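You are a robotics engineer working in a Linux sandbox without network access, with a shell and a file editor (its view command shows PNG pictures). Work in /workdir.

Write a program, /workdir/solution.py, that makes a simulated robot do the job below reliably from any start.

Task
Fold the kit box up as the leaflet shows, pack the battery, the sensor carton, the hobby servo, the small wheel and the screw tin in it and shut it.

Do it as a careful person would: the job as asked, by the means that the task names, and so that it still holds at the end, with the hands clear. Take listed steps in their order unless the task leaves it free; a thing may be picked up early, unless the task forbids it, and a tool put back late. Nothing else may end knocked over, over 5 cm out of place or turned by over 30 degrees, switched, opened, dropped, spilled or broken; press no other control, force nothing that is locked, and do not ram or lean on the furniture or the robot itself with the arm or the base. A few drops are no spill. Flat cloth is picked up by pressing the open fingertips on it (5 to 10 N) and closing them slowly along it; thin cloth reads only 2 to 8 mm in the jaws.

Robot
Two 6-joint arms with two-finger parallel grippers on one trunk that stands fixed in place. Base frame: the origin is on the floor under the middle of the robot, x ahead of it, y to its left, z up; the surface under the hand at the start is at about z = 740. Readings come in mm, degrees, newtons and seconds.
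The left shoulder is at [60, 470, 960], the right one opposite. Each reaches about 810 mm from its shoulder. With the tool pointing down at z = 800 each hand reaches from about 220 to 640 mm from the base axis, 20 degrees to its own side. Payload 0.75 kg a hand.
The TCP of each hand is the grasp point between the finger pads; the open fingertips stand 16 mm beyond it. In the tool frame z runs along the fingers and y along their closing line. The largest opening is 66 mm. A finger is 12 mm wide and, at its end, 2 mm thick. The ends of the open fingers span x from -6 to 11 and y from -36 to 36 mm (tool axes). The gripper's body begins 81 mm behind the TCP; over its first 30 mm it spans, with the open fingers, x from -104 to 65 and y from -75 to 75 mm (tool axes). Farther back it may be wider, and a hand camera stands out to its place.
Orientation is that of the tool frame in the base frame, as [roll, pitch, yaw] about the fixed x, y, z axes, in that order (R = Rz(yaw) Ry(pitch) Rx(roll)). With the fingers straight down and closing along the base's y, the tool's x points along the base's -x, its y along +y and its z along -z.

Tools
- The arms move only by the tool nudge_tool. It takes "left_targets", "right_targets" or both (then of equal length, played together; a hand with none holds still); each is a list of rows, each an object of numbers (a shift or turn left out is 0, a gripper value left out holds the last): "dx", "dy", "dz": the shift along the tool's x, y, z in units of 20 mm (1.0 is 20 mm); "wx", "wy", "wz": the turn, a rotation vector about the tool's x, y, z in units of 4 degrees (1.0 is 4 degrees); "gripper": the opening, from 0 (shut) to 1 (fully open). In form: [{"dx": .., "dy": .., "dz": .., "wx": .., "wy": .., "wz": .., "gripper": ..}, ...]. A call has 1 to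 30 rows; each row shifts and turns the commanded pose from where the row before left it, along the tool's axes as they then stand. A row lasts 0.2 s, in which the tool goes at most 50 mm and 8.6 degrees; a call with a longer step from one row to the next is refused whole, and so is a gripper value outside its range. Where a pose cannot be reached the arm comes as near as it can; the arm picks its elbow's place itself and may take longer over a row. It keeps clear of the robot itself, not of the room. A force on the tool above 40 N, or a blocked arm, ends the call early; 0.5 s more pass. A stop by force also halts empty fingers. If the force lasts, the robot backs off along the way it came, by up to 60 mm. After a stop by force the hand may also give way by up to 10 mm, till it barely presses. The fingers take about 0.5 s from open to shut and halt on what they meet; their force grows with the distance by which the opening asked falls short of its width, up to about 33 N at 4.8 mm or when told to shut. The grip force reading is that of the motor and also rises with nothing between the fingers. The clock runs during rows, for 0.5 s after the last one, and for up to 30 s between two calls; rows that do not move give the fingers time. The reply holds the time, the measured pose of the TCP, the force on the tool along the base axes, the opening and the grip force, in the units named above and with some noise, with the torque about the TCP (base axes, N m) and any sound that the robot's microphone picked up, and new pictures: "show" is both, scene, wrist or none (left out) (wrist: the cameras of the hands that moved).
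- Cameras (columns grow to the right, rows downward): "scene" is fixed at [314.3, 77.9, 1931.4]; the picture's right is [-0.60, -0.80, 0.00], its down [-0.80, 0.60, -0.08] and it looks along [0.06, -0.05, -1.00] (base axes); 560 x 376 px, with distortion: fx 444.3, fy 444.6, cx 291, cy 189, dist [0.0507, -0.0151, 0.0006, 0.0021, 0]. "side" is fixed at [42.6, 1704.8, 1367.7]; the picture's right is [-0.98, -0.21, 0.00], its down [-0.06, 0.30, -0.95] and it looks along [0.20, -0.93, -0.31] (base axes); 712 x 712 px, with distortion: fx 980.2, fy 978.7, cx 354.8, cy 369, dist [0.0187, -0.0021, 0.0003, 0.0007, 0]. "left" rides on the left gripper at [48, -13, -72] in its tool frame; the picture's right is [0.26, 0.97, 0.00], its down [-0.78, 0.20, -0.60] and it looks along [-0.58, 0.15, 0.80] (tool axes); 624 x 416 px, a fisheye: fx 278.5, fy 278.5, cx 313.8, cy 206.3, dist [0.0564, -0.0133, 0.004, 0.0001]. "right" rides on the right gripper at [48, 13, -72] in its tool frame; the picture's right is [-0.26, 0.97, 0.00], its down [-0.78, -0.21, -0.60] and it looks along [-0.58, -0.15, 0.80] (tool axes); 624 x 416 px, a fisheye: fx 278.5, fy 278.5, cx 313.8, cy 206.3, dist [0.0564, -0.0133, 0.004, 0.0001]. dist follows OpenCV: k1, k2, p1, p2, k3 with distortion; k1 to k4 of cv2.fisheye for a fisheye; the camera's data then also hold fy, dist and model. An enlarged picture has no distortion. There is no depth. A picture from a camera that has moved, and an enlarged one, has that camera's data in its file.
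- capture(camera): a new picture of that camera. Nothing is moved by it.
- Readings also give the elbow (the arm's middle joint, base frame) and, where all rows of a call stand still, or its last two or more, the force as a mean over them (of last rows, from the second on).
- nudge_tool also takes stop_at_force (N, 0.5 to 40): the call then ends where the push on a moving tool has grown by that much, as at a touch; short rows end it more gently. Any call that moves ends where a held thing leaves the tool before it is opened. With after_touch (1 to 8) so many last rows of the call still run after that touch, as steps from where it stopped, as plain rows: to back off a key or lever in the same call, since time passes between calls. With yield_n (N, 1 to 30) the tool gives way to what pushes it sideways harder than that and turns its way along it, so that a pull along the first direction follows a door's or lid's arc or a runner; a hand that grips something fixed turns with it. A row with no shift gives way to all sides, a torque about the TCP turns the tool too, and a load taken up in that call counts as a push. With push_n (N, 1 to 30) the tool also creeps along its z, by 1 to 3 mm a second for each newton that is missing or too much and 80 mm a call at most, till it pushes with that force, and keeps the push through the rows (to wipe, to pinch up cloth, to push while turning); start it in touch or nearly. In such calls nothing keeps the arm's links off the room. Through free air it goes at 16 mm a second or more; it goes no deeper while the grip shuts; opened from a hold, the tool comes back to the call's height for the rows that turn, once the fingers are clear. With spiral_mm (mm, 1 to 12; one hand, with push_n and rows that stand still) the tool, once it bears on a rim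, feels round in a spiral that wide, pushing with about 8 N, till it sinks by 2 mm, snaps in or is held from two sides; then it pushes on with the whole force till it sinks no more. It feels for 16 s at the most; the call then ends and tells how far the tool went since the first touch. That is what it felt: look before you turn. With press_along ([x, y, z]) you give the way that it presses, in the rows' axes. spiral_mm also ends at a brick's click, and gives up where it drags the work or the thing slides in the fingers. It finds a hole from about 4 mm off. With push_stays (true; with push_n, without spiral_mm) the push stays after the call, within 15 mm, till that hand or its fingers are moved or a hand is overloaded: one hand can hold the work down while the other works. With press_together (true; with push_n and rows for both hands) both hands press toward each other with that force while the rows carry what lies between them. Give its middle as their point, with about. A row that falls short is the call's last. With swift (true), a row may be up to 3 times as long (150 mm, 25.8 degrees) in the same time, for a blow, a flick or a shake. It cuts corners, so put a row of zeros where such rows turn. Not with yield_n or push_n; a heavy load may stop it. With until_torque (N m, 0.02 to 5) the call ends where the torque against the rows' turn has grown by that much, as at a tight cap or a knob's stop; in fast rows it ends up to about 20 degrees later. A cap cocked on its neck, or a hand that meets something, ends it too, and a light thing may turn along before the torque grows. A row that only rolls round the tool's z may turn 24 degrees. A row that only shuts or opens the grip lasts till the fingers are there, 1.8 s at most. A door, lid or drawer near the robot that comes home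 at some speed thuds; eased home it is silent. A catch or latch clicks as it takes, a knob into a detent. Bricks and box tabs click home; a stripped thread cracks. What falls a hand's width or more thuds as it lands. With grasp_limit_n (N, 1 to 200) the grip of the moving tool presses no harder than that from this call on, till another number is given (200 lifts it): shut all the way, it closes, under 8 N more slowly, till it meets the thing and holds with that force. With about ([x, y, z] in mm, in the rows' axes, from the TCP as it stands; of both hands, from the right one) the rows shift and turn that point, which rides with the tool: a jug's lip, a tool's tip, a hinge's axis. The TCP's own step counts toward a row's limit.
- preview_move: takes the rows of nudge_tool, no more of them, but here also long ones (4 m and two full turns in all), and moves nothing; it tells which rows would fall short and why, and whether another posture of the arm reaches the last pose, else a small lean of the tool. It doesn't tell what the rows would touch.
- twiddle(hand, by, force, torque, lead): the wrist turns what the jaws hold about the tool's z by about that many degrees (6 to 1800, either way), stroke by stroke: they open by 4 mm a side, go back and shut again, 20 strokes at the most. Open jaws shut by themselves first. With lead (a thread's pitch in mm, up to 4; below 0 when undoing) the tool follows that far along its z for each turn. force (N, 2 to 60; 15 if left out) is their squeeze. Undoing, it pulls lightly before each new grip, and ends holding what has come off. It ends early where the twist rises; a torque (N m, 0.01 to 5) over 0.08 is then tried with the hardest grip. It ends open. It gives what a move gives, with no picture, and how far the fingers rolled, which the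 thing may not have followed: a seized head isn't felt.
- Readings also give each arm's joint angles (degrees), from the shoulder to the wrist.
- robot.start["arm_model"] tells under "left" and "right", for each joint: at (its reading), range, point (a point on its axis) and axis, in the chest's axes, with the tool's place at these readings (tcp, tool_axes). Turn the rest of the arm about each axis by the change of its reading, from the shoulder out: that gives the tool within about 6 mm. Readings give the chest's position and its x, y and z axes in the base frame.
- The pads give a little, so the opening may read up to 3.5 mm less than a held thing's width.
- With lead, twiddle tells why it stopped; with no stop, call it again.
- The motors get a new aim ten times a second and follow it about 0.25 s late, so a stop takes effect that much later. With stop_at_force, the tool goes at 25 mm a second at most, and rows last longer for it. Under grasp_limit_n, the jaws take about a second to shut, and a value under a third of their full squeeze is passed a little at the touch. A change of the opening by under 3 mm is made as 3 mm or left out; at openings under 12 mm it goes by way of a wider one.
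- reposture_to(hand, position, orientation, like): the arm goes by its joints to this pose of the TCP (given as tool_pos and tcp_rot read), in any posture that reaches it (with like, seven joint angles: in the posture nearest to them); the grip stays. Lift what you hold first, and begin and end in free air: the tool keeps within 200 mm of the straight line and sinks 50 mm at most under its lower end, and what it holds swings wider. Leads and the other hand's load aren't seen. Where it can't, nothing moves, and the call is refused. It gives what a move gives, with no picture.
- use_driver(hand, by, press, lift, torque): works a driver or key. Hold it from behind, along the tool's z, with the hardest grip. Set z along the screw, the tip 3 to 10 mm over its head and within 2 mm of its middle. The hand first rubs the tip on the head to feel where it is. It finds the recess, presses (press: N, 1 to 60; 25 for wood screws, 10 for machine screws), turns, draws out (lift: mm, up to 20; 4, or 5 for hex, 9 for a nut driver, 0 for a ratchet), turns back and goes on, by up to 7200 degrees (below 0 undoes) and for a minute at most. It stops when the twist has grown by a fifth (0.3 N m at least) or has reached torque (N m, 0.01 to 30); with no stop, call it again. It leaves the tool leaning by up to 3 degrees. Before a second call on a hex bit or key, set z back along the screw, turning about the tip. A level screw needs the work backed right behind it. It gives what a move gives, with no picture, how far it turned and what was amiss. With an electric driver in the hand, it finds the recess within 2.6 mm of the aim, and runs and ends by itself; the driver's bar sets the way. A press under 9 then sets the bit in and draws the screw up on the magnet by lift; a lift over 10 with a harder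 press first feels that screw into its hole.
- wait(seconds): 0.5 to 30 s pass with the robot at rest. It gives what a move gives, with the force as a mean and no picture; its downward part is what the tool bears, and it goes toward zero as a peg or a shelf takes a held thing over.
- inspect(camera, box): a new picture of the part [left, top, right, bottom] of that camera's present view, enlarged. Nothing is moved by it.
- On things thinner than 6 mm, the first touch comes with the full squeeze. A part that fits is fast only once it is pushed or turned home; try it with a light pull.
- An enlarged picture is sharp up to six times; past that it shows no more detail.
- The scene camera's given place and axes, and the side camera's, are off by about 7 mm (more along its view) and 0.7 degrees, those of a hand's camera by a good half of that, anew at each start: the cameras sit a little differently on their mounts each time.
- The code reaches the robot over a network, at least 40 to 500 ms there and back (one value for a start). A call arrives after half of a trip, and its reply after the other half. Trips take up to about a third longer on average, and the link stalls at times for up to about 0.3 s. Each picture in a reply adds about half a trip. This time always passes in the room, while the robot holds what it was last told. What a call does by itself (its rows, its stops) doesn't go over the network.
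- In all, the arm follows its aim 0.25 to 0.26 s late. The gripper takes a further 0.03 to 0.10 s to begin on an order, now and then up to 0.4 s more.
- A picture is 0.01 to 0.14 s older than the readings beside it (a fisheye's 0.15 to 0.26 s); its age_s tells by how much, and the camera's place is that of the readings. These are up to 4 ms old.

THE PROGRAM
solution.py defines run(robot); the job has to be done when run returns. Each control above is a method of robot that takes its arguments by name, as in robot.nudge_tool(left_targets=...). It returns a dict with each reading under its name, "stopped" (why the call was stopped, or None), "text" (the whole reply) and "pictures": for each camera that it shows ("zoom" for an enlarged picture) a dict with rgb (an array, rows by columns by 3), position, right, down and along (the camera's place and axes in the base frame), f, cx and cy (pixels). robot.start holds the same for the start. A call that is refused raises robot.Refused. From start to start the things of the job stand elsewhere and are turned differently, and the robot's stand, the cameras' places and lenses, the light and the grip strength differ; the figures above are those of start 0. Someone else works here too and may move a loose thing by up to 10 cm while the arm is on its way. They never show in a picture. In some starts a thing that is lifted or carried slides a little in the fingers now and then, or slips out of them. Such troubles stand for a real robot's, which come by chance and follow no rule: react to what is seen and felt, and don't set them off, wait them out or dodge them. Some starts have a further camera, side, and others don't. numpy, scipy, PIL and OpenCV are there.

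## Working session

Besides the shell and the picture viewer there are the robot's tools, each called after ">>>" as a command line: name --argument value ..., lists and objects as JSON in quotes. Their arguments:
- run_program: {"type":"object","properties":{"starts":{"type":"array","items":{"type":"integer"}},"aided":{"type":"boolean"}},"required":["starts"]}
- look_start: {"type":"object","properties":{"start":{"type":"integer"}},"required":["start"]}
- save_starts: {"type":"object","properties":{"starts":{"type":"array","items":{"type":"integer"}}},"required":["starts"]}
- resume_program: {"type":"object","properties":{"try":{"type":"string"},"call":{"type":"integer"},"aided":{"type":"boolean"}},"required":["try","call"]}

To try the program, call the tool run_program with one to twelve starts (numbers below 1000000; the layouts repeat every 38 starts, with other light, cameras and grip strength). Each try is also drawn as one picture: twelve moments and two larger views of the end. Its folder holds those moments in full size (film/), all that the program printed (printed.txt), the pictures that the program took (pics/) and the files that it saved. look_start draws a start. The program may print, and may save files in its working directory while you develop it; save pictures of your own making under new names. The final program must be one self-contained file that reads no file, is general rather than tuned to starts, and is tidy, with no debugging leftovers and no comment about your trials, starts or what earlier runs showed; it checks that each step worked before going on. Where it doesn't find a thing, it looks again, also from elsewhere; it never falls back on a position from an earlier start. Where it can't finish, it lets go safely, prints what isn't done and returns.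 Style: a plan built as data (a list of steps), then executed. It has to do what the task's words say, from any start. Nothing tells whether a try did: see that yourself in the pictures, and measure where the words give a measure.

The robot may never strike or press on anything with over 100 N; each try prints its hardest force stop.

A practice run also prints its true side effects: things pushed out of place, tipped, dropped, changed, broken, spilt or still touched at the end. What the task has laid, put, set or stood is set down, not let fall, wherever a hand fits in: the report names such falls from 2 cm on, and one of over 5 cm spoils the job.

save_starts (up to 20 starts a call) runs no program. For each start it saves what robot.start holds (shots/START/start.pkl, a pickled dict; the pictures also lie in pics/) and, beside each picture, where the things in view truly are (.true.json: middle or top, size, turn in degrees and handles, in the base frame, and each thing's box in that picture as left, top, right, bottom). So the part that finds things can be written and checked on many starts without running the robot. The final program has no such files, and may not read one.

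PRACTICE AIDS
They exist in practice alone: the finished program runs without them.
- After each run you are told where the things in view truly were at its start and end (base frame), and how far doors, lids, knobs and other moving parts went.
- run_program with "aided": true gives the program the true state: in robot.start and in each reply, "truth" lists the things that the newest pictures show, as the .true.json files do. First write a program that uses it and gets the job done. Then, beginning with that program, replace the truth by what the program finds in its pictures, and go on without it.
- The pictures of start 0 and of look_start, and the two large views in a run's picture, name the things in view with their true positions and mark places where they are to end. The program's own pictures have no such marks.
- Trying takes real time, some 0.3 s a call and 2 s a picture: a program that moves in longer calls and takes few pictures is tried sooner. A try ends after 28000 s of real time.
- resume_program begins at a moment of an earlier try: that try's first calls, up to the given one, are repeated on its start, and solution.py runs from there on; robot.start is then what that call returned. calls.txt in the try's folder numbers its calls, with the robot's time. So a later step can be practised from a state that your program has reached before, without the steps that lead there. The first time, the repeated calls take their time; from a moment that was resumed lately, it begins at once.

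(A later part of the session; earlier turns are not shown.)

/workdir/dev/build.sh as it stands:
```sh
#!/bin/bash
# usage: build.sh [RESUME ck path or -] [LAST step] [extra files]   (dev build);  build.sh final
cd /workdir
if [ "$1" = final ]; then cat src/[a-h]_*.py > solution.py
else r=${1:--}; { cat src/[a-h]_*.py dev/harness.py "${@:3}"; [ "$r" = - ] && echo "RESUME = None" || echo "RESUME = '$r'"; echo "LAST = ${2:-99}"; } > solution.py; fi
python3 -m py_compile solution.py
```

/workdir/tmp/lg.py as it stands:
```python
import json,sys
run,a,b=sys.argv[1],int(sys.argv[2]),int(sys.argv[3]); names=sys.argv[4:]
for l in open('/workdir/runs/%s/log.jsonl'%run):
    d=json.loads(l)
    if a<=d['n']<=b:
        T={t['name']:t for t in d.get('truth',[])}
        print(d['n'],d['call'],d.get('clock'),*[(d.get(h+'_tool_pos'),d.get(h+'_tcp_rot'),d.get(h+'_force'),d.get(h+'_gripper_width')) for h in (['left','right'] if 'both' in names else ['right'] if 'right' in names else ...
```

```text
Trouble trying to fold up the flap: stopped in row 6 (right hand): the force on the tool passed its limit at 40 N (the readings are from after the stop); the commanded pose is now the measured one
Trouble trying to pack the battery: the battery is not properly in the fingers
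The box is folded, packed and shut.

start 203: the program ran to its end; ended at 1147 s after 326 calls; force stops 0; side effects: none; picture: runs/086_start203/film.png
truly, at the start (base frame, mm): kit box middle [359.0, 54.0, 741.0], turned 164.0 degrees; battery middle [633.0, 260.0, 749.0], turned -89.0 degrees; kit box inside top [359.0, 53.0, 743.0], turned 164.0 degrees; sensor carton middle [437.0, 447.0, 750.0], turned 79.0 degrees; hobby servo middle [515.0, 286.0, 750.0], turned -164.0 degrees; small wheel middle [242.0, -423.0, 750.0], turned 177.0 degrees; screw tin middle [366.0, -459.0, 750.0], turned -85.0 degrees; kit box back wall middle [326.0, -65.0, 741.0], turned to -0.0 degrees (shut 90.0, open 0.0); kit box lid middle [294.0, -178.0, 741.0], turned to 0.0 degrees (shut 90.0, open 0.0); kit box left back ear middle [439.0, -96.0, 741.0], turned to 0.0 degrees (shut 90.0, open 0.0); kit box front wall middle [392.0, 173.0, 741.0], turned to -0.0 degrees (shut 90.0, open 0.0); kit box wall top middle [400.0, 202.0, 741.0], turned to -0.0 degrees (shut 90.0, open 0.0); kit box left lid wing middle [397.0, -211.0, 741.0], turned to 0.0 degrees (shut 90.0, open 0.0); kit box inner wall middle [408.0, 230.0, 741.0], turned to -0.0 degrees (shut 90.0, open 0.0); kit box right back ear middle [212.0, -32.0, 741.0], turned to 0.0 degrees (shut 90.0, open 0.0); kit box right front ear middle [278.0, 204.0, 741.0], turned to -0.0 degrees (shut 90.0, open 0.0)
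truly, at the end (base frame, mm): kit box middle [412.0, 39.0, 741.0], turned 180.0 degrees; battery middle [381.0, 36.0, 752.0], turned 179.0 degrees; kit box inside top [412.0, 37.0, 743.0], turned 180.0 degrees; sensor carton middle [446.0, 85.0, 753.0], turned -90.0 degrees; hobby servo middle [373.0, 86.0, 753.0], turned -178.0 degrees; small wheel middle [446.0, -12.0, 753.0], turned -115.0 degrees; screw tin middle [378.0, -23.0, 753.0], turned 2.0 degrees; kit box wall top middle [413.0, 132.0, 795.0], turned to 82.6 degrees (shut 90.0, open 0.0); kit box front wall middle [413.0, 135.0, 768.0], turned to 89.5 degrees (shut 90.0, open 0.0); kit box inner wall middle [413.0, 128.0, 769.0], turned to 96.5 degrees (shut 90.0, open 0.0); kit box lid flap middle [413.0, 124.0, 766.0], turned to 85.6 degrees (shut 90.0, open 0.0); kit box right front ear middle [351.0, 133.0, 768.0], turned to 89.6 degrees (shut 90.0, open 0.0); kit box left front ear middle [475.0, 131.0, 768.0], turned to 89.6 degrees (shut 90.0, open 0.0); kit box lid middle [412.0, 32.0, 791.0], turned to 94.2 degrees (shut 90.0, open 0.0); kit box right side middle [321.0, 39.0, 768.0], turned to 90.8 degrees (shut 90.0, open 0.0); kit box right lid wing middle [326.0, 35.0, 770.0], turned to 92.9 degrees (shut 90.0, open 0.0)
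truly, parts that move: kit box back wall turns from 90 (shut) to 0 (open) degrees: -0 at the start, -0.5 to 90.5 on the way, 87.8 at the end; kit box lid turns from 90 (shut) to 0 (open) degrees: 0 at the start, -2.8 to 94.2 on the way, 94.2 at the end; kit box left back ear turns from 90 (shut) to 0 (open) degrees: 0 at the start, -76.4 to 156.6 on the way, 89.5 at the end; kit box front wall turns from 90 (shut) to 0 (open) degrees: -0 at the start, -0.1 to 90.5 on the way, 89.5 at the end; kit box wall top turns from 90 (shut) to 0 (open) degrees: -0 at the start, -0.2 to 96.6 on the way, 82.6 at the end; kit box left lid wing turns from 90 (shut) to 0 (open) degrees: 0 at the start, 0 to 171.5 on the way, 99.9 at the end; kit box inner wall turns from 90 (shut) to 0 (open) degrees: -0 at the start, -0 to 110.2 on the way, 96.5 at the end; kit box right back ear turns from 90 (shut) to 0 (open) degrees: 0 at the start, -71.4 to 154.5 on the way, 89.5 at the end
Trouble trying to pack the small wheel: the small wheel is no longer where it was
The box is folded, packed and shut.

start 204: the program ran to its end; ended at 1039 s after 293 calls; force stops 0; side effects: none; picture: runs/086_start204/film.png
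truly, at the start (base frame, mm): kit box middle [380.0, -32.0, 741.0], turned -175.0 degrees; battery middle [428.0, 256.0, 749.0], turned -129.0 degrees; kit box inside top [380.0, -34.0, 743.0], turned -175.0 degrees; sensor carton middle [538.0, 208.0, 750.0], turned 71.0 degrees; hobby servo middle [287.0, 377.0, 750.0], turned 98.0 degrees; small wheel middle [315.0, -499.0, 750.0], turned 93.0 degrees; screw tin middle [432.0, -519.0, 750.0], turned 58.0 degrees; kit box right front ear middle [251.0, 79.0, 741.0], turned to -0.0 degrees (shut 90.0, open 0.0); kit box right back ear middle [274.0, -165.0, 741.0], turned to 0.0 degrees (shut 90.0, open 0.0); kit box back wall middle [391.0, -155.0, 741.0], turned to -0.0 degrees (shut 90.0, open 0.0); kit box front wall middle [368.0, 91.0, 741.0], turned to -0.0 degrees (shut 90.0, open 0.0); kit box wall top middle [365.0, 120.0, 741.0], turned to -0.0 degrees (shut 90.0, open 0.0); kit box inner wall middle [362.0, 150.0, 741.0], turned to -0.0 degrees (shut 90.0, open 0.0); kit box right side middle [262.0, -43.0, 741.0], turned to 0.0 degrees (shut 90.0, open 0.0); kit box right lid wing middle [295.0, -286.0, 741.0], turned to 0.0 degrees (shut 90.0, open 0.0); kit box lid middle [402.0, -272.0, 741.0], turned to 0.0 degrees (shut 90.0, open 0.0)
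truly, at the end (base frame, mm): kit box middle [405.0, 22.0, 741.0], turned 179.0 degrees; battery middle [376.0, 17.0, 752.0], turned 179.0 degrees; kit box inside top [405.0, 20.0, 743.0], turned 179.0 degrees; sensor carton middle [441.0, 60.0, 753.0], turned -91.0 degrees; hobby servo middle [365.0, 68.0, 753.0], turned -1.0 degrees; small wheel middle [439.0, -32.0, 753.0], turned -171.0 degrees; screw tin middle [369.0, -39.0, 753.0], turned 155.0 degrees; kit box wall top middle [407.0, 115.0, 795.0], turned to 82.6 degrees (shut 90.0, open 0.0); kit box front wall middle [407.0, 119.0, 768.0], turned to 89.5 degrees (shut 90.0, open 0.0); kit box inner wall middle [407.0, 112.0, 769.0], turned to 96.6 degrees (shut 90.0, open 0.0); kit box lid flap middle [407.0, 107.0, 766.0], turned to 85.5 degrees (shut 90.0, open 0.0); kit box right front ear middle [345.0, 116.0, 767.0], turned to 89.6 degrees (shut 90.0, open 0.0); kit box left front ear middle [469.0, 114.0, 768.0], turned to 89.6 degrees (shut 90.0, open 0.0); kit box lid middle [405.0, 15.0, 791.0], turned to 94.3 degrees (shut 90.0, open 0.0); kit box right side middle [314.0, 24.0, 768.0], turned to 91.1 degrees (shut 90.0, open 0.0); kit box right lid wing middle [319.0, 19.0, 770.0], turned to 93.9 degrees (shut 90.0, open 0.0)
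truly, parts that move: kit box right front ear turns from 90 (shut) to 0 (open) degrees: -0 at the start, -75 to 154.8 on the way, 89.6 at the end; kit box right back ear turns from 90 (shut) to 0 (open) degrees: 0 at the start, -75 to 152.5 on the way, 89.5 at the end; kit box back wall turns from 90 (shut) to 0 (open) degrees: -0 at the start, -0.2 to 90.5 on the way, 87.8 at the end; kit box front wall turns from 90 (shut) to 0 (open) degrees: -0 at the start, -0.2 to 90.6 on the way, 89.5 at the end; kit box wall top turns from 90 (shut) to 0 (open) degrees: -0 at the start, -0.2 to 96.5 on the way, 82.6 at the end; kit box inner wall turns from 90 (shut) to 0 (open) degrees: -0 at the start, -0 to 99.8 on the way, 96.6 at the end; kit box right side turns from 90 (shut) to 0 (open) degrees: 0 at the start, 0 to 159.9 on the way, 91.1 at the end; kit box right lid wing turns from 90 (shut) to 0 (open) degrees: 0 at the start, 0 to 159.8 on the way, 93.9 at the end
The box is folded, packed and shut.

start 205: the program ran to its end; ended at 1050 s after 309 calls; force stops 0; side effects: none; picture: runs/086_start205/film.png
truly, at the start (base frame, mm): kit box middle [362.0, 133.0, 741.0], turned 177.0 degrees; battery middle [450.0, 559.0, 749.0], turned 120.0 degrees; kit box inside top [362.0, 131.0, 743.0], turned 177.0 degrees; sensor carton middle [306.0, 393.0, 750.0], turned -142.0 degrees; hobby servo middle [510.0, 344.0, 750.0], turned 99.0 degrees; small wheel middle [255.0, -309.0, 750.0], turned -163.0 degrees; screw tin middle [597.0, -202.0, 750.0], turned -105.0 degrees; kit box right back ear middle [238.0, 17.0, 741.0], turned to 0.0 degrees (shut 90.0, open 0.0); kit box back wall middle [356.0, 10.0, 741.0], turned to -0.0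 degrees (shut 90.0, open 0.0); kit box right lid wing middle [241.0, -105.0, 741.0], turned to 0.0 degrees (shut 90.0, open 0.0); kit box lid middle [349.0, -108.0, 741.0], turned to 0.0 degrees (shut 90.0, open 0.0); kit box inner wall middle [372.0, 315.0, 741.0], turned to -0.0 degrees (shut 90.0, open 0.0); kit box wall top middle [371.0, 286.0, 741.0], turned to -0.0 degrees (shut 90.0, open 0.0); kit box front wall middle [369.0, 256.0, 741.0], turned to -0.0 degrees (shut 90.0, open 0.0); kit box right side middle [244.0, 140.0, 741.0], turned to 0.0 degrees (shut 90.0, open 0.0); kit box right front ear middle [251.0, 262.0, 741.0], turned to -0.0 degrees (shut 90.0, open 0.0)
truly, at the end (base frame, mm): kit box middle [413.0, 37.0, 741.0], turned 179.0 degrees; battery middle [382.0, 34.0, 752.0], turned 179.0 degrees; kit box inside top [413.0, 35.0, 743.0], turned 179.0 degrees; sensor carton middle [445.0, 79.0, 753.0], turned 89.0 degrees; hobby servo middle [372.0, 86.0, 753.0], turned 0.0 degrees; small wheel middle [443.0, -14.0, 753.0], turned -122.0 degrees; screw tin middle [373.0, -24.0, 753.0], turned -37.0 degrees; kit box wall top middle [413.0, 130.0, 795.0], turned to 83.1 degrees (shut 90.0, open 0.0); kit box front wall middle [413.0, 134.0, 768.0], turned to 89.5 degrees (shut 90.0, open 0.0); kit box inner wall middle [413.0, 126.0, 769.0], turned to 96.1 degrees (shut 90.0, open 0.0); kit box lid flap middle [413.0, 122.0, 766.0], turned to 85.6 degrees (shut 90.0, open 0.0); kit box right front ear middle [351.0, 131.0, 768.0], turned to 89.6 degrees (shut 90.0, open 0.0); kit box left front ear middle [475.0, 130.0, 767.0], turned to 89.6 degrees (shut 90.0, open 0.0); kit box lid middle [413.0, 30.0, 791.0], turned to 94.3 degrees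 (shut 90.0, open 0.0); kit box right lid wing middle [328.0, 33.0, 770.0], turned to 97.7 degrees (shut 90.0, open 0.0); kit box right side middle [321.0, 38.0, 768.0], turned to 89.6 degrees (shut 90.0, open 0.0)
truly, parts that move: kit box right back ear turns from 90 (shut) to 0 (open) degrees: 0 at the start, -72 to 160.3 on the way, 89.5 at the end; kit box back wall turns from 90 (shut) to 0 (open) degrees: -0 at the start, -0.4 to 90.5 on the way, 87.8 at the end; kit box right lid wing turns from 90 (shut) to 0 (open) degrees: 0 at the start, 0 to 166.8 on the way, 97.7 at the end; kit box lid turns from 90 (shut) to 0 (open) degrees: 0 at the start, -0.2 to 94.3 on the way, 94.3 at the end; kit box inner wall turns from 90 (shut) to 0 (open) degrees: -0 at the start, -0 to 100.1 on the way, 96.1 at the end; kit box wall top turns from 90 (shut) to 0 (open) degrees: -0 at the start, -0.1 to 96.3 on the way, 83.1 at the end; kit box front wall turns from 90 (shut) to 0 (open) degrees: -0 at the start, -0.1 to 90.5 on the way, 89.5 at the end; kit box right side turns from 90 (shut) to 0 (open) degrees: 0 at the start, 0 to 159 on the way, 89.6 at the end
The box is folded, packed and shut.

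start 206: the program ran to its end; ended at 954 s after 265 calls; force stops 0; side effects: none; picture: runs/086_start206/film.png
truly, at the start (base frame, mm): kit box middle [474.0, -54.0, 741.0], turned 4.0 degrees; battery middle [459.0, 367.0, 749.0], turned 6.0 degrees; kit box inside top [474.0, -53.0, 743.0], turned 4.0 degrees; sensor carton middle [593.0, 355.0, 750.0], turned -173.0 degrees; hobby servo middle [351.0, 405.0, 750.0], turned -38.0 degrees; small wheel middle [423.0, -364.0, 750.0], turned -20.0 degrees; screw tin middle [615.0, -302.0, 750.0], turned -137.0 degrees; kit box left side middle [356.0, -63.0, 741.0], turned to 0.0 degrees (shut 90.0, open 0.0); kit box left front ear middle [366.0, -186.0, 741.0], turned to -0.0 degrees (shut 90.0, open 0.0); kit box left lid wing middle [348.0, 181.0, 741.0], turned to 0.0 degrees (shut 90.0, open 0.0); kit box front wall middle [484.0, -177.0, 741.0], turned to -0.0 degrees (shut 90.0, open 0.0); kit box left back ear middle [347.0, 59.0, 741.0], turned to 0.0 degrees (shut 90.0, open 0.0); kit box wall top middle [486.0, -207.0, 741.0], turned to -0.0 degrees (shut 90.0, open 0.0); kit box lid middle [456.0, 186.0, 741.0], turned to 0.0 degrees (shut 90.0, open 0.0); kit box inner wall middle [488.0, -237.0, 741.0], turned to -0.0 degrees (shut 90.0, open 0.0); kit box lid flap middle [447.0, 299.0, 741.0], turned to 0.0 degrees (shut 90.0, open 0.0)
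truly, at the end (base frame, mm): kit box middle [417.0, -37.0, 741.0], turned 1.0 degrees; battery middle [386.0, -30.0, 752.0], turned 0.0 degrees; kit box inside top [417.0, -36.0, 743.0], turned 1.0 degrees; sensor carton middle [452.0, 18.0, 753.0], turned 91.0 degrees; hobby servo middle [379.0, 22.0, 753.0], turned 180.0 degrees; small wheel middle [450.0, -81.0, 753.0], turned 54.0 degrees; screw tin middle [381.0, -88.0, 753.0], turned -63.0 degrees; kit box wall top middle [419.0, -131.0, 795.0], turned to 81.7 degrees (shut 90.0, open 0.0); kit box front wall middle [419.0, -134.0, 768.0], turned to 89.5 degrees (shut 90.0, open 0.0); kit box inner wall middle [419.0, -127.0, 769.0], turned to 97.4 degrees (shut 90.0, open 0.0); kit box lid flap middle [419.0, -123.0, 770.0], turned to 86.8 degrees (shut 90.0, open 0.0); kit box left front ear middle [357.0, -132.0, 768.0], turned to 89.6 degrees (shut 90.0, open 0.0); kit box right front ear middle [481.0, -130.0, 768.0], turned to 89.6 degrees (shut 90.0, open 0.0); kit box lid middle [417.0, -30.0, 793.0], turned to 93.0 degrees (shut 90.0, open 0.0); kit box left lid wing middle [333.0, -35.0, 772.0], turned to 97.2 degrees (shut 90.0, open 0.0); kit box left side middle [326.0, -39.0, 768.0], turned to 90.6 degrees (shut 90.0, open 0.0)
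truly, parts that move: kit box left side turns from 90 (shut) to 0 (open) degrees: 0 at the start, 0 to 159.1 on the way, 90.6 at the end; kit box left front ear turns from 90 (shut) to 0 (open) degrees: -0 at the start, -72.4 to 153.2 on the way, 89.6 at the end; kit box left lid wing turns from 90 (shut) to 0 (open) degrees: 0 at the start, 0 to 164.1 on the way, 97.2 at the end; kit box front wall turns from 90 (shut) to 0 (open) degrees: -0 at the start, -0.1 to 90.5 on the way, 89.5 at the end; kit box left back ear turns from 90 (shut) to 0 (open) degrees: 0 at the start, -72.3 to 156.8 on the way, 90.5 at the end; kit box wall top turns from 90 (shut) to 0 (open) degrees: -0 at the start, -0.1 to 95.5 on the way, 81.7 at the end; kit box lid turns from 90 (shut) to 0 (open) degrees: 0 at the start, -2.4 to 93 on the way, 93 at the end; kit box inner wall turns from 90 (shut) to 0 (open) degrees: -0 at the start, -0 to 100.1 on the way, 97.4 at the end
The box is folded, packed and shut.

start 207: the program ran to its end; ended at 899 s after 267 calls; force stops 0; side effects: none; picture: runs/086_start207/film.png
truly, at the start (base frame, mm): kit box middle [425.0, 171.0, 741.0], turned 173.0 degrees; battery middle [368.0, 614.0, 749.0], turned 97.0 degrees; kit box inside top [424.0, 169.0, 743.0], turned 173.0 degrees; sensor carton middle [344.0, 503.0, 750.0], turned -133.0 degrees; hobby servo middle [578.0, 409.0, 750.0], turned -4.0 degrees; small wheel middle [288.0, -301.0, 750.0], turned 94.0 degrees; screw tin middle [559.0, -276.0, 750.0], turned -140.0 degrees; kit box lid middle [396.0, -69.0, 741.0], turned to 0.0 degrees (shut 90.0, open 0.0); kit box right lid wing middle [289.0, -60.0, 741.0], turned to 0.0 degrees (shut 90.0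, open 0.0); kit box wall top middle [443.0, 323.0, 741.0], turned to -0.0 degrees (shut 90.0, open 0.0); kit box inner wall middle [446.0, 352.0, 741.0], turned to -0.0 degrees (shut 90.0, open 0.0); kit box right front ear middle [322.0, 306.0, 741.0], turned to -0.0 degrees (shut 90.0, open 0.0); kit box front wall middle [439.0, 293.0, 741.0], turned to -0.0 degrees (shut 90.0, open 0.0); kit box back wall middle [410.0, 48.0, 741.0], turned to -0.0 degrees (shut 90.0, open 0.0); kit box right back ear middle [293.0, 63.0, 741.0], turned to 0.0 degrees (shut 90.0, open 0.0); kit box lid flap middle [383.0, -181.0, 741.0], turned to 0.0 degrees (shut 90.0, open 0.0)
truly, at the end (base frame, mm): kit box middle [417.0, 35.0, 741.0], turned 179.0 degrees; battery middle [387.0, 31.0, 752.0], turned -1.0 degrees; kit box inside top [417.0, 34.0, 743.0], turned 179.0 degrees; sensor carton middle [454.0, 78.0, 753.0], turned 88.0 degrees; hobby servo middle [380.0, 85.0, 753.0], turned 1.0 degrees; small wheel middle [449.0, -15.0, 753.0], turned 134.0 degrees; screw tin middle [379.0, -20.0, 753.0], turned -72.0 degrees; kit box wall top middle [419.0, 129.0, 795.0], turned to 82.0 degrees (shut 90.0, open 0.0); kit box front wall middle [419.0, 132.0, 768.0], turned to 89.5 degrees (shut 90.0, open 0.0); kit box inner wall middle [419.0, 125.0, 769.0], turned to 97.1 degrees (shut 90.0, open 0.0); kit box lid flap middle [419.0, 120.0, 766.0], turned to 85.6 degrees (shut 90.0, open 0.0); kit box right front ear middle [357.0, 130.0, 767.0], turned to 89.6 degrees (shut 90.0, open 0.0); kit box left front ear middle [481.0, 127.0, 768.0], turned to 89.6 degrees (shut 90.0, open 0.0); kit box lid middle [417.0, 28.0, 791.0], turned to 94.3 degrees (shut 90.0, open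 0.0); kit box right lid wing middle [333.0, 33.0, 770.0], turned to 99.5 degrees (shut 90.0, open 0.0); kit box right side middle [326.0, 37.0, 768.0], turned to 91.2 degrees (shut 90.0, open 0.0)
truly, parts that move: kit box lid turns from 90 (shut) to 0 (open) degrees: 0 at the start, -2.7 to 94.3 on the way, 94.3 at the end; kit box right lid wing turns from 90 (shut) to 0 (open) degrees: 0 at the start, 0 to 169.2 on the way, 99.5 at the end; kit box wall top turns from 90 (shut) to 0 (open) degrees: -0 at the start, -0.6 to 96 on the way, 82 at the end; kit box inner wall turns from 90 (shut) to 0 (open) degrees: -0 at the start, -0 to 100 on the way, 97.1 at the end; kit box right front ear turns from 90 (shut) to 0 (open) degrees: -0 at the start, -73.7 to 152.3 on the way, 89.6 at the end; kit box front wall turns from 90 (shut) to 0 (open) degrees: -0 at the start, -0.1 to 90.5 on the way, 89.5 at the end; kit box back wall turns from 90 (shut) to 0 (open) degrees: -0 at the start, -0.2 to 90.5 on the way, 87.8 at the end; kit box right back ear turns from 90 (shut) to 0 (open) degrees: 0 at the start, -73.6 to 152.7 on the way, 89.5 at the end
The box is folded, packed and shut.

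start 208: the program ran to its end; ended at 941 s after 277 calls; force stops 0; side effects: none; picture: runs/086_start208/film.png
truly, at the start (base frame, mm): kit box middle [379.0, 17.0, 741.0], turned 164.0 degrees; battery middle [686.0, 201.0, 749.0], turned 162.0 degrees; kit box inside top [378.0, 16.0, 743.0], turned 164.0 degrees; sensor carton middle [447.0, 329.0, 750.0], turned 76.0 degrees; hobby servo middle [354.0, 357.0, 750.0], turned -56.0 degrees; small wheel middle [413.0, -456.0, 750.0], turned -141.0 degrees; screw tin middle [250.0, -398.0, 750.0], turned 13.0 degrees; kit box wall top middle [420.0, 165.0, 741.0], turned to -0.0 degrees (shut 90.0, open 0.0); kit box front wall middle [412.0, 136.0, 741.0], turned to -0.0 degrees (shut 90.0, open 0.0); kit box inner wall middle [428.0, 193.0, 741.0], turned to -0.0 degrees (shut 90.0, open 0.0); kit box right front ear middle [298.0, 167.0, 741.0], turned to -0.0 degrees (shut 90.0, open 0.0); kit box left front ear middle [526.0, 103.0, 741.0], turned to -0.0 degrees (shut 90.0, open 0.0); kit box right side middle [265.0, 49.0, 741.0], turned to 0.0 degrees (shut 90.0, open 0.0); kit box left side middle [493.0, -15.0, 741.0], turned to 0.0 degrees (shut 90.0, open 0.0); kit box right back ear middle [232.0, -69.0, 741.0], turned to 0.0 degrees (shut 90.0, open 0.0); kit box back wall middle [346.0, -101.0, 741.0], turned to -0.0 degrees (shut 90.0, open 0.0)
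truly, at the end (base frame, mm): kit box middle [415.0, 24.0, 741.0], turned 180.0 degrees; battery middle [386.0, 24.0, 752.0], turned 180.0 degrees; kit box inside top [415.0, 23.0, 743.0], turned 180.0 degrees; sensor carton middle [450.0, 69.0, 753.0], turned 91.0 degrees; hobby servo middle [376.0, 79.0, 753.0], turned -180.0 degrees; small wheel middle [448.0, -26.0, 753.0], turned -54.0 degrees; screw tin middle [377.0, -37.0, 753.0], turned 89.0 degrees; kit box wall top middle [415.0, 118.0, 795.0], turned to 84.6 degrees (shut 90.0, open 0.0); kit box front wall middle [415.0, 121.0, 768.0], turned to 89.5 degrees (shut 90.0, open 0.0); kit box inner wall middle [415.0, 114.0, 769.0], turned to 94.6 degrees (shut 90.0, open 0.0); kit box lid flap middle [415.0, 109.0, 766.0], turned to 85.5 degrees (shut 90.0, open 0.0); kit box right front ear middle [353.0, 118.0, 768.0], turned to 89.6 degrees (shut 90.0, open 0.0); kit box left front ear middle [477.0, 117.0, 768.0], turned to 89.6 degrees (shut 90.0, open 0.0); kit box lid middle [415.0, 17.0, 791.0], turned to 94.3 degrees (shut 90.0, open 0.0); kit box right lid wing middle [331.0, 20.0, 770.0], turned to 99.5 degrees (shut 90.0, open 0.0); kit box right side middle [323.0, 25.0, 768.0], turned to 90.5 degrees (shut 90.0, open 0.0)
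truly, parts that move: kit box wall top turns from 90 (shut) to 0 (open) degrees: -0 at the start, -0.1 to 96.4 on the way, 84.6 at the end; kit box front wall turns from 90 (shut) to 0 (open) degrees: -0 at the start, -0.1 to 90.5 on the way, 89.5 at the end; kit box inner wall turns from 90 (shut) to 0 (open) degrees: -0 at the start, -0 to 100.1 on the way, 94.6 at the end; kit box right front ear turns from 90 (shut) to 0 (open) degrees: -0 at the start, -72.7 to 152.5 on the way, 89.6 at the end; kit box left front ear turns from 90 (shut) to 0 (open) degrees: -0 at the start, -74.6 to 147 on the way, 89.6 at the end; kit box right side turns from 90 (shut) to 0 (open) degrees: 0 at the start, 0 to 159.2 on the way, 90.5 at the end; kit box left side turns from 90 (shut) to 0 (open) degrees: 0 at the start, 0 to 159.8 on the way, 89.8 at the end; kit box right back ear turns from 90 (shut) to 0 (open) degrees: 0 at the start, -72.6 to 155.5 on the way, 89.5 at the end
The box is folded, packed and shut.

start 209: the program ran to its end; ended at 1030 s after 289 calls; force stops 0; side effects: none; picture: runs/086_start209/film.png
truly, at the start (base frame, mm): kit box middle [434.0, 55.0, 741.0], turned -167.0 degrees; battery middle [542.0, 334.0, 749.0], turned 9.0 degrees; kit box inside top [434.0, 54.0, 743.0], turned -167.0 degrees; sensor carton middle [643.0, 337.0, 750.0], turned 87.0 degrees; hobby servo middle [395.0, 401.0, 750.0], turned -8.0 degrees; small wheel middle [485.0, -440.0, 750.0], turned -75.0 degrees; screw tin middle [588.0, -351.0, 750.0], turned 170.0 degrees; kit box right back ear middle [346.0, -91.0, 741.0], turned to 0.0 degrees (shut 90.0, open 0.0); kit box right lid wing middle [384.0, -207.0, 741.0], turned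 to 0.0 degrees (shut 90.0, open 0.0); kit box inner wall middle [393.0, 233.0, 741.0], turned to -0.0 degrees (shut 90.0, open 0.0); kit box wall top middle [399.0, 205.0, 741.0], turned to -0.0 degrees (shut 90.0, open 0.0); kit box front wall middle [406.0, 176.0, 741.0], turned to -0.0 degrees (shut 90.0, open 0.0); kit box back wall middle [461.0, -65.0, 741.0], turned to -0.0 degrees (shut 90.0, open 0.0); kit box right front ear middle [291.0, 148.0, 741.0], turned to -0.0 degrees (shut 90.0, open 0.0); kit box right side middle [319.0, 29.0, 741.0], turned to 0.0 degrees (shut 90.0, open 0.0); kit box lid middle [488.0, -180.0, 741.0], turned to 0.0 degrees (shut 90.0, open 0.0)
truly, at the end (base frame, mm): kit box middle [414.0, 36.0, 741.0], turned 177.0 degrees; battery middle [386.0, 36.0, 752.0], turned -3.0 degrees; kit box inside top [414.0, 34.0, 743.0], turned 177.0 degrees; sensor carton middle [453.0, 77.0, 753.0], turned 87.0 degrees; hobby servo middle [378.0, 89.0, 753.0], turned -3.0 degrees; small wheel middle [440.0, -14.0, 753.0], turned 7.0 degrees; screw tin middle [371.0, -20.0, 753.0], turned -116.0 degrees; kit box wall top middle [419.0, 129.0, 795.0], turned to 79.9 degrees (shut 90.0, open 0.0); kit box front wall middle [419.0, 132.0, 768.0], turned to 89.6 degrees (shut 90.0, open 0.0); kit box inner wall middle [419.0, 125.0, 770.0], turned to 99.2 degrees (shut 90.0, open 0.0); kit box lid flap middle [419.0, 121.0, 768.0], turned to 86.3 degrees (shut 90.0, open 0.0); kit box right front ear middle [357.0, 132.0, 768.0], turned to 89.6 degrees (shut 90.0, open 0.0); kit box left front ear middle [481.0, 126.0, 767.0], turned to 89.6 degrees (shut 90.0, open 0.0); kit box lid middle [414.0, 29.0, 792.0], turned to 93.5 degrees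 (shut 90.0, open 0.0); kit box right lid wing middle [330.0, 36.0, 772.0], turned to 98.5 degrees (shut 90.0, open 0.0); kit box left lid wing middle [497.0, 27.0, 772.0], turned to 100.1 degrees (shut 90.0, open 0.0)
truly, parts that move: kit box right back ear turns from 90 (shut) to 0 (open) degrees: 0 at the start, -72.1 to 158.5 on the way, 89.8 at the end; kit box right lid wing turns from 90 (shut) to 0 (open) degrees: 0 at the start, 0 to 166.1 on the way, 98.5 at the end; kit box inner wall turns from 90 (shut) to 0 (open) degrees: -0 at the start, -0 to 108.6 on the way, 99.2 at the end; kit box wall top turns from 90 (shut) to 0 (open) degrees: -0 at the start, -0.1 to 80.6 on the way, 79.9 at the end; kit box front wall turns from 90 (shut) to 0 (open) degrees: -0 at the start, -0.2 to 90.5 on the way, 89.6 at the end; kit box back wall turns from 90 (shut) to 0 (open) degrees: -0 at the start, -0.2 to 90.5 on the way, 87.8 at the end; kit box right front ear turns from 90 (shut) to 0 (open) degrees: -0 at the start, -72.1 to 153 on the way, 89.6 at the end; kit box right side turns from 90 (shut) to 0 (open) degrees: 0 at the start, 0 to 159 on the way, 89.5 at the end
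The box is folded, packed and shut.

start 210: the program ran to its end; ended at 943 s after 282 calls; force stops 0; side effects: none; picture: runs/086_start210/film.png
truly, at the start (base frame, mm): kit box middle [426.0, 135.0, 741.0], turned 150.0 degrees; battery middle [297.0, 400.0, 749.0], turned 144.0 degrees; kit box inside top [425.0, 133.0, 743.0], turned 150.0 degrees; sensor carton middle [550.0, 409.0, 750.0], turned 84.0 degrees; hobby servo middle [448.0, 400.0, 750.0], turned 147.0 degrees; small wheel middle [291.0, -328.0, 750.0], turned -172.0 degrees; screw tin middle [432.0, -332.0, 750.0], turned -88.0 degrees; kit box lid middle [305.0, -75.0, 741.0], turned to 0.0 degrees (shut 90.0, open 0.0); kit box left lid wing middle [397.0, -131.0, 741.0], turned to 0.0 degrees (shut 90.0, open 0.0); kit box back wall middle [364.0, 28.0, 741.0], turned to -0.0 degrees (shut 90.0, open 0.0); kit box left back ear middle [467.0, -31.0, 741.0], turned to 0.0 degrees (shut 90.0, open 0.0); kit box right lid wing middle [210.0, -24.0, 741.0], turned to 0.0 degrees (shut 90.0, open 0.0); kit box lid flap middle [249.0, -173.0, 741.0], turned to 0.0 degrees (shut 90.0, open 0.0); kit box right back ear middle [262.0, 87.0, 741.0], turned to 0.0 degrees (shut 90.0, open 0.0); kit box right side middle [323.0, 193.0, 741.0], turned to 0.0 degrees (shut 90.0, open 0.0); kit box right front ear middle [385.0, 300.0, 741.0], turned to -0.0 degrees (shut 90.0, open 0.0)
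truly, at the end (base frame, mm): kit box middle [418.0, 26.0, 741.0], turned 179.0 degrees; battery middle [390.0, 24.0, 752.0], turned 179.0 degrees; kit box inside top [418.0, 24.0, 743.0], turned 179.0 degrees; sensor carton middle [455.0, 69.0, 753.0], turned 89.0 degrees; hobby servo middle [381.0, 79.0, 753.0], turned -2.0 degrees; small wheel middle [451.0, -28.0, 753.0], turned -131.0 degrees; screw tin middle [380.0, -35.0, 753.0], turned -73.0 degrees; kit box wall top middle [420.0, 119.0, 795.0], turned to 82.6 degrees (shut 90.0, open 0.0); kit box front wall middle [420.0, 123.0, 768.0], turned to 89.5 degrees (shut 90.0, open 0.0); kit box inner wall middle [420.0, 116.0, 769.0], turned to 96.6 degrees (shut 90.0, open 0.0); kit box lid flap middle [419.0, 111.0, 767.0], turned to 85.9 degrees (shut 90.0, open 0.0); kit box left front ear middle [482.0, 118.0, 768.0], turned to 89.6 degrees (shut 90.0, open 0.0); kit box right front ear middle [358.0, 121.0, 767.0], turned to 89.6 degrees (shut 90.0, open 0.0); kit box lid middle [417.0, 19.0, 792.0], turned to 94.0 degrees (shut 90.0, open 0.0); kit box left lid wing middle [500.0, 20.0, 771.0], turned to 102.0 degrees (shut 90.0, open 0.0); kit box left side middle [509.0, 24.0, 768.0], turned to 90.4 degrees (shut 90.0, open 0.0)
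truly, parts that move: kit box lid turns from 90 (shut) to 0 (open) degrees: 0 at the start, -2.6 to 94 on the way, 94 at the end; kit box left lid wing turns from 90 (shut) to 0 (open) degrees: 0 at the start, 0 to 172 on the way, 102 at the end; kit box back wall turns from 90 (shut) to 0 (open) degrees: -0 at the start, -1 to 90.5 on the way, 87.8 at the end; kit box left back ear turns from 90 (shut) to 0 (open) degrees: 0 at the start, -72 to 149.9 on the way, 89.5 at the end; kit box right lid wing turns from 90 (shut) to 0 (open) degrees: 0 at the start, 0 to 172 on the way, 101.7 at the end; kit box lid flap turns from 90 (shut) to 0 (open) degrees: 0 at the start, 0 to 121.5 on the way, 85.9 at the end; kit box right back ear turns from 90 (shut) to 0 (open) degrees: 0 at the start, -75.2 to 157.5 on the way, 89.5 at the end; kit box right side turns from 90 (shut) to 0 (open) degrees: 0 at the start, 0 to 160 on the way, 91.2 at the end
The box is folded, packed and shut.

start 217: the program ran to its end; ended at 971 s after 281 calls; force stops 0; side effects: none; picture: runs/086_start217/film.png
truly, at the start (base frame, mm): kit box middle [493.0, 69.0, 741.0], turned 161.0 degrees; battery middle [441.0, 408.0, 749.0], turned -61.0 degrees; kit box inside top [492.0, 68.0, 743.0], turned 161.0 degrees; sensor carton middle [642.0, 329.0, 750.0], turned 12.0 degrees; hobby servo middle [390.0, 314.0, 750.0], turned 63.0 degrees; small wheel middle [506.0, -363.0, 750.0], turned -92.0 degrees; screw tin middle [607.0, -431.0, 750.0], turned 15.0 degrees; kit box right front ear middle [421.0, 224.0, 741.0], turned to -0.0 degrees (shut 90.0, open 0.0); kit box right side middle [381.0, 108.0, 741.0], turned to 0.0 degrees (shut 90.0, open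 0.0); kit box front wall middle [533.0, 186.0, 741.0], turned to -0.0 degrees (shut 90.0, open 0.0); kit box wall top middle [543.0, 214.0, 741.0], turned to -0.0 degrees (shut 90.0, open 0.0); kit box right lid wing middle [311.0, -127.0, 741.0], turned to 0.0 degrees (shut 90.0, open 0.0); kit box inner wall middle [552.0, 242.0, 741.0], turned to -0.0 degrees (shut 90.0, open 0.0); kit box right back ear middle [341.0, -8.0, 741.0], turned to 0.0 degrees (shut 90.0, open 0.0); kit box lid middle [414.0, -159.0, 741.0], turned to 0.0 degrees (shut 90.0, open 0.0); kit box back wall middle [453.0, -47.0, 741.0], turned to -0.0 degrees (shut 90.0, open 0.0)
truly, at the end (base frame, mm): kit box middle [418.0, 40.0, 741.0], turned 179.0 degrees; battery middle [384.0, 33.0, 752.0], turned -1.0 degrees; kit box inside top [418.0, 38.0, 743.0], turned 179.0 degrees; sensor carton middle [454.0, 79.0, 753.0], turned -91.0 degrees; hobby servo middle [378.0, 88.0, 753.0], turned 0.0 degrees; small wheel middle [447.0, -8.0, 753.0], turned 13.0 degrees; screw tin middle [377.0, -19.0, 753.0], turned 100.0 degrees; kit box wall top middle [420.0, 133.0, 795.0], turned to 81.6 degrees (shut 90.0, open 0.0); kit box front wall middle [420.0, 137.0, 768.0], turned to 89.5 degrees (shut 90.0, open 0.0); kit box inner wall middle [420.0, 130.0, 769.0], turned to 97.6 degrees (shut 90.0, open 0.0); kit box lid flap middle [420.0, 125.0, 767.0], turned to 86.2 degrees (shut 90.0, open 0.0); kit box right front ear middle [357.0, 134.0, 768.0], turned to 89.6 degrees (shut 90.0, open 0.0); kit box left front ear middle [482.0, 132.0, 768.0], turned to 89.6 degrees (shut 90.0, open 0.0); kit box lid middle [418.0, 33.0, 792.0], turned to 93.7 degrees (shut 90.0, open 0.0); kit box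 right lid wing middle [333.0, 38.0, 771.0], turned to 95.1 degrees (shut 90.0, open 0.0); kit box right side middle [327.0, 41.0, 768.0], turned to 89.7 degrees (shut 90.0, open 0.0)
truly, parts that move: kit box right front ear turns from 90 (shut) to 0 (open) degrees: -0 at the start, -73.2 to 151.7 on the way, 89.6 at the end; kit box right side turns from 90 (shut) to 0 (open) degrees: 0 at the start, 0 to 159.4 on the way, 89.7 at the end; kit box front wall turns from 90 (shut) to 0 (open) degrees: -0 at the start, -0.2 to 90.5 on the way, 89.5 at the end; kit box wall top turns from 90 (shut) to 0 (open) degrees: -0 at the start, -0.2 to 94.2 on the way, 81.6 at the end; kit box right lid wing turns from 90 (shut) to 0 (open) degrees: 0 at the start, 0 to 161.6 on the way, 95.1 at the end; kit box inner wall turns from 90 (shut) to 0 (open) degrees: -0 at the start, -0 to 100.1 on the way, 97.6 at the end; kit box right back ear turns from 90 (shut) to 0 (open) degrees: 0 at the start, -73.2 to 161 on the way, 93.3 at the end; kit box lid turns from 90 (shut) to 0 (open) degrees: 0 at the start, -0.3 to 93.7 on the way, 93.7 at the end
The box is folded, packed and shut.
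```

View /workdir/runs/086_start200/film.png

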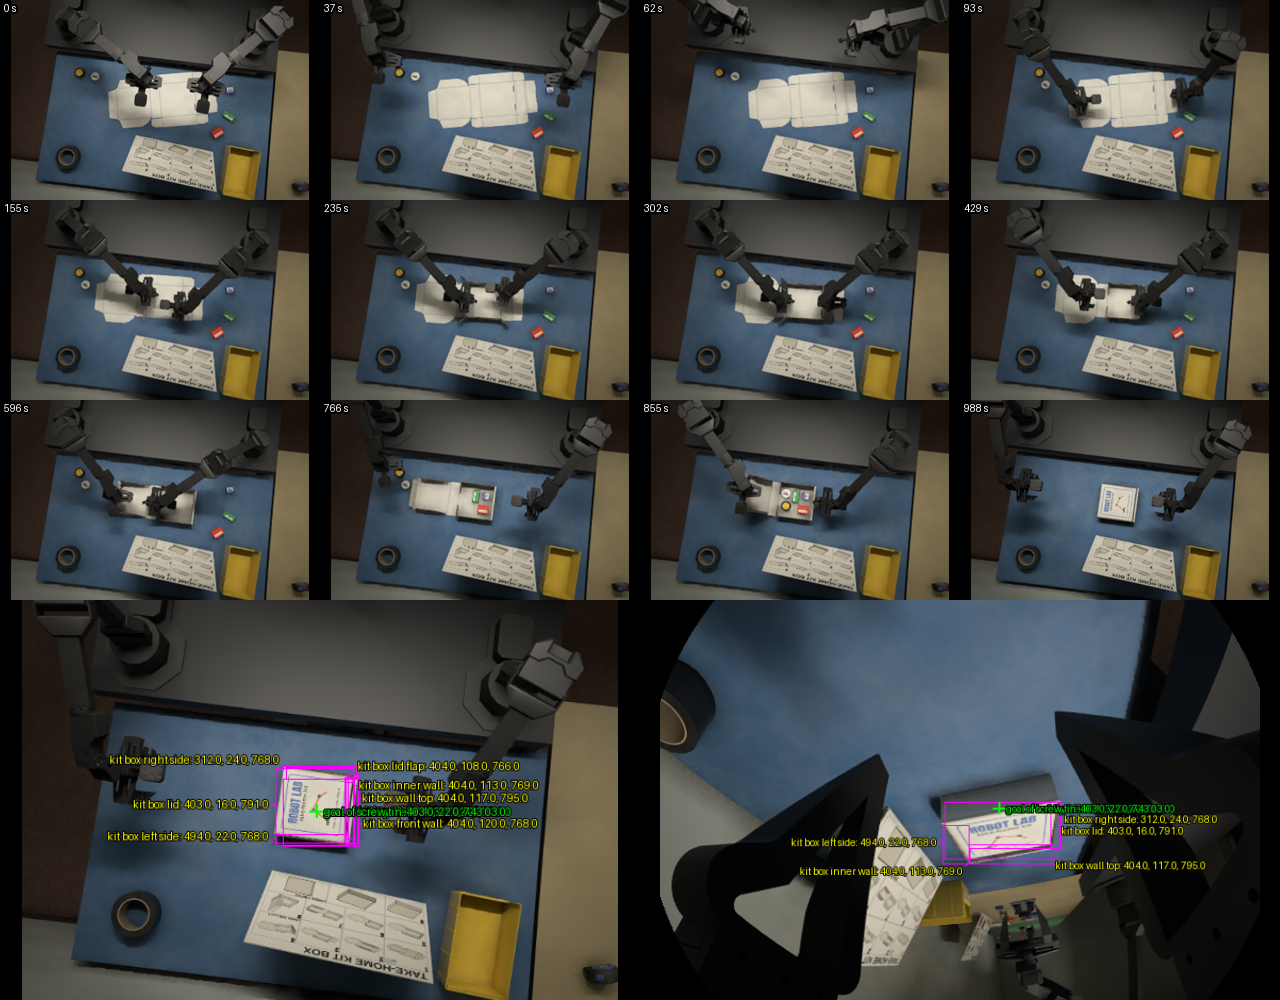

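```bash
cd /workdir; cp solution.py tmp/final086.py; cp -r src tmp/src086; ls runs/086_start200 runs/086_start200/film; ls runs/086_start200/pics | tail -40 | tr '\n' ' '; sed -n 10,30p runs/086_start200/calls.txt
```

```text
runs/086_start200:
calls.txt
film
film.png
pics
printed.txt
solution.py

runs/086_start200/film:
00_0s.png
01_37s.png
02_62s.png
03_93s.png
04_155s.png
05_235s.png
06_302s.png
07_429s.png
08_596s.png
09_766s.png
10_855s.png
11_988s.png
275_left.json 275_left.png 278_right.json 278_right.png 279_left.json 279_left.png 280_right.json 280_right.png 281_right.json 281_right.png 285_left.json 285_left.png 289_right.json 289_right.png 290_right.json 290_right.png 291_right.json 291_right.png 292_left.json 292_left.png 300_right.json 300_right.png 301_right.json 301_right.png 307_right.json 307_right.png 308_right.json 308_right.png 315_left.json 315_left.png 316_left.json 316_left.png 324_left.json 324_left.png 325_left.json 325_left.png 326_right.json 326_right.png 327_right.json 327_right.png 10 25.6 s nudge_tool
11 28.4 s nudge_tool
12 36.6 s nudge_tool
13 42.8 s nudge_tool
14 44.3 s nudge_tool
15 46.4 s nudge_tool
16 48.4 s nudge_tool
17 50.2 s nudge_tool
18 53.1 s nudge_tool
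19 56.0 s nudge_tool
20 58.8 s reposture_to
21 61.8 s reposture_to
22 62.1 s capture
23 67.2 s nudge_tool
24 68.8 s nudge_tool
25 70.9 s nudge_tool
26 72.8 s nudge_tool
27 76.5 s nudge_tool
28 78.9 s nudge_tool
29 82.1 s nudge_tool
30 85.8 s nudge_tool
```

```bash
cd /workdir; dev/build.sh - 2
```

```text
(no output)
```

>>> run_program --starts '[200]' --aided true

```text
start 200: the program ran to its end; ended at 62 s after 21 calls; force stops 0; side effects: none; picture: runs/087_start200/film.png
truly, at the start (base frame, mm): kit box middle [367.0, 125.0, 741.0], turned -168.0 degrees; battery middle [425.0, 408.0, 749.0], turned -116.0 degrees; kit box inside top [367.0, 124.0, 743.0], turned -168.0 degrees; sensor carton middle [520.0, 355.0, 750.0], turned -51.0 degrees; hobby servo middle [290.0, 399.0, 750.0], turned -78.0 degrees; small wheel middle [289.0, -426.0, 750.0], turned 121.0 degrees; screw tin middle [299.0, -337.0, 750.0], turned -102.0 degrees; kit box back wall middle [392.0, 5.0, 741.0], turned to -0.0 degrees (shut 90.0, open 0.0); kit box right back ear middle [277.0, -19.0, 741.0], turned to 0.0 degrees (shut 90.0, open 0.0); kit box lid middle [416.0, -111.0, 741.0], turned to 0.0 degrees (shut 90.0, open 0.0); kit box right lid wing middle [311.0, -136.0, 741.0], turned to 0.0 degrees (shut 90.0, open 0.0); kit box right side middle [251.0, 101.0, 741.0], turned to 0.0 degrees (shut 90.0, open 0.0); kit box front wall middle [342.0, 246.0, 741.0], turned to -0.0 degrees (shut 90.0, open 0.0); kit box left back ear middle [508.0, 29.0, 741.0], turned to 0.0 degrees (shut 90.0, open 0.0); kit box wall top middle [336.0, 275.0, 741.0], turned to -0.0 degrees (shut 90.0, open 0.0); kit box left lid wing middle [523.0, -92.0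, 741.0], turned to 0.0 degrees (shut 90.0, open 0.0)
truly, at the end (base frame, mm): kit box middle [367.0, 125.0, 741.0], turned -168.0 degrees; battery middle [425.0, 408.0, 749.0], turned -116.0 degrees; kit box inside top [367.0, 124.0, 743.0], turned -168.0 degrees; sensor carton middle [520.0, 355.0, 750.0], turned -51.0 degrees; hobby servo middle [290.0, 399.0, 750.0], turned -78.0 degrees; small wheel middle [289.0, -426.0, 750.0], turned 121.0 degrees; screw tin middle [358.0, -382.0, 750.0], turned -102.0 degrees; kit box lid flap middle [439.0, -222.0, 741.0], turned to 0.0 degrees (shut 90.0, open 0.0); kit box inner wall middle [330.0, 304.0, 741.0], turned to -0.0 degrees (shut 90.0, open 0.0); kit box wall top middle [336.0, 275.0, 741.0], turned to -0.0 degrees (shut 90.0, open 0.0); kit box right lid wing middle [311.0, -136.0, 741.0], turned to 0.0 degrees (shut 90.0, open 0.0); kit box front wall middle [342.0, 246.0, 741.0], turned to -0.0 degrees (shut 90.0, open 0.0); kit box right front ear middle [227.0, 221.0, 741.0], turned to -0.0 degrees (shut 90.0, open 0.0); kit box lid middle [416.0, -111.0, 741.0], turned to 0.0 degrees (shut 90.0, open 0.0); kit box left front ear middle [458.0, 269.0, 741.0], turned to -0.0 degrees (shut 90.0, open 0.0); kit box left lid wing middle [523.0, -92.0, 741.0], turned to 0.0 degrees (shut 90.0, open 0.0)
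truly, parts that move: kit box back wall turns from 90 (shut) to 0 (open) degrees: -0 at the start, -0 to -0 on the way, -0 at the end; kit box right back ear turns from 90 (shut) to 0 (open) degrees: 0 at the start, 0 to 0 on the way, 0 at the end; kit box lid turns from 90 (shut) to 0 (open) degrees: 0 at the start, 0 to 0 on the way, 0 at the end; kit box right lid wing turns from 90 (shut) to 0 (open) degrees: 0 at the start, 0 to 0 on the way, 0 at the end; kit box right side turns from 90 (shut) to 0 (open) degrees: 0 at the start, 0 to 0 on the way, 0 at the end; kit box front wall turns from 90 (shut) to 0 (open) degrees: -0 at the start, -0 to -0 on the way, -0 at the end; kit box left back ear turns from 90 (shut) to 0 (open) degrees: 0 at the start, 0 to 0 on the way, 0 at the end; kit box wall top turns from 90 (shut) to 0 (open) degrees: -0 at the start, -0 to -0 on the way, -0 at the end
```

```bash
cd /workdir; cat runs/087_start200/out.txt | cut -c1-200; cat runs/087_start200/calls.txt | tail -12; python3 tmp/lg.py 087_start200 13 21 right; ls runs/086_start200/pics | head -70 | grep png | tr '\n' ' '; dev/build.sh final
```

```text
0 == 0 find the blank and the things t=0
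12  item battery [432.  407.   65.5] 0.85 true [425.0, 408.0, 749.0] -116.0
12  item sensor carton [529. 357. 128.] 0.80 true [520.0, 355.0, 750.0] -51.0
12  item hobby servo [295. 402.  13.] 0.86 true [290.0, 399.0, 750.0] -78.0
12  item small wheel [ 297. -424.    0.] 0.86 true [289.0, -426.0, 750.0] 121.0
12  item screw tin [ 307. -334.    0.] 0.93 true [299.0, -337.0, 750.0] -102.0
12 == 1 make room around the blank t=37
13  sight screw tin True [ 308. -334.    0.] 0.96 0.97  [299.0, -337.0, 750.0]
14  sight screw tin True [ 309. -334.    0.] 0.95 0.97  [299.0, -337.0, 750.0]
16    miss [-0.7 -0.7  0.2] l [  21 -264  250] F[-1  1  0] w66 | r [156 437   5] F[1 0 0] w46
18    miss [ 2.  -0.   0.6] l [  21 -265  250] F[-1  1  0] w66 | r [109 495   4] F[ 2  0 10] w46
20   peek trouble 
21 DONE t=62
10 25.6 s nudge_tool
11 28.3 s nudge_tool
12 36.6 s nudge_tool
13 43.0 s nudge_tool
14 44.8 s nudge_tool
15 47.1 s nudge_tool
16 49.1 s nudge_tool
17 52.8 s nudge_tool
18 55.4 s nudge_tool
19 58.6 s nudge_tool
20 58.8 s inspect
21 61.5 s nudge_tool
13 nudge_tool 43.0 ([298.0, -333.9, 863.2], [178.4, -1.8, -152.9], [0.5, 0.2, 1.6], 65.9)  
14 nudge_tool 44.8 ([300.5, -335.5, 820.8], [178.6, -1.7, -153.4], [0.0, 0.4, 0.8], 65.9)  
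15 nudge_tool 47.1 ([302.1, -338.3, 760.8], [178.9, -1.5, -153.4], [-0.2, -0.2, 1.5], 65.9)  
16 nudge_tool 49.1 ([303.9, -337.5, 761.3], [178.9, -1.6, -153.6], [-0.6, 0.4, 0.2], 46.1)  
17 nudge_tool 52.8 ([364.2, -381.6, 800.9], [178.3, -1.2, -153.2], [-2.1, -1.2, 0.0], 46.1)  
18 nudge_tool 55.4 ([361.7, -382.9, 760.8], [178.6, -1.2, -153.7], [-2.0, 0.0, 10.5], 46.1)  
19 nudge_tool 58.6 ([364.6, -381.2, 851.8], [178.3, -1.1, -153.0], [0.0, 0.5, -2.2], 57.0)  
20 inspect None (None, None, None, None)  
21 nudge_tool 61.5 ([367.0, -380.6, 904.4], [178.3, -0.9, -152.5], [-0.2, -0.1, -1.7], 65.9)  
000_left.png 000_right.png 000_scene.png 000_side.png 003_scene.png 007_left.png 007_right.png 008_left.png 008_right.png 010_left.png 010_right.png 011_left.png 011_right.png 013_left.png 013_right.png 014_left.png 014_right.png 016_left.png 016_right.png 018_right.png 020_right.png 031_scene.png 032_right.png 034_right.png 042_right.png 048_right.png 052_left.png 053_left.png 060_left.png 061_left.png 070_left.png 071_left.png 072_left.png 074_left.png 079_left.png 
```

```bash
cd /workdir; cat > solution.py <<'EOF'
def run(robot):
    print(robot.start.get('stopped'))
    print({k: v for k, v in robot.start.items() if k.startswith('right') or k == 'heard'})
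    r = robot.wait(seconds=1)
    print({k: v for k, v in r.items() if k.startswith('right')})
EOF
```

```text
(no output)
```

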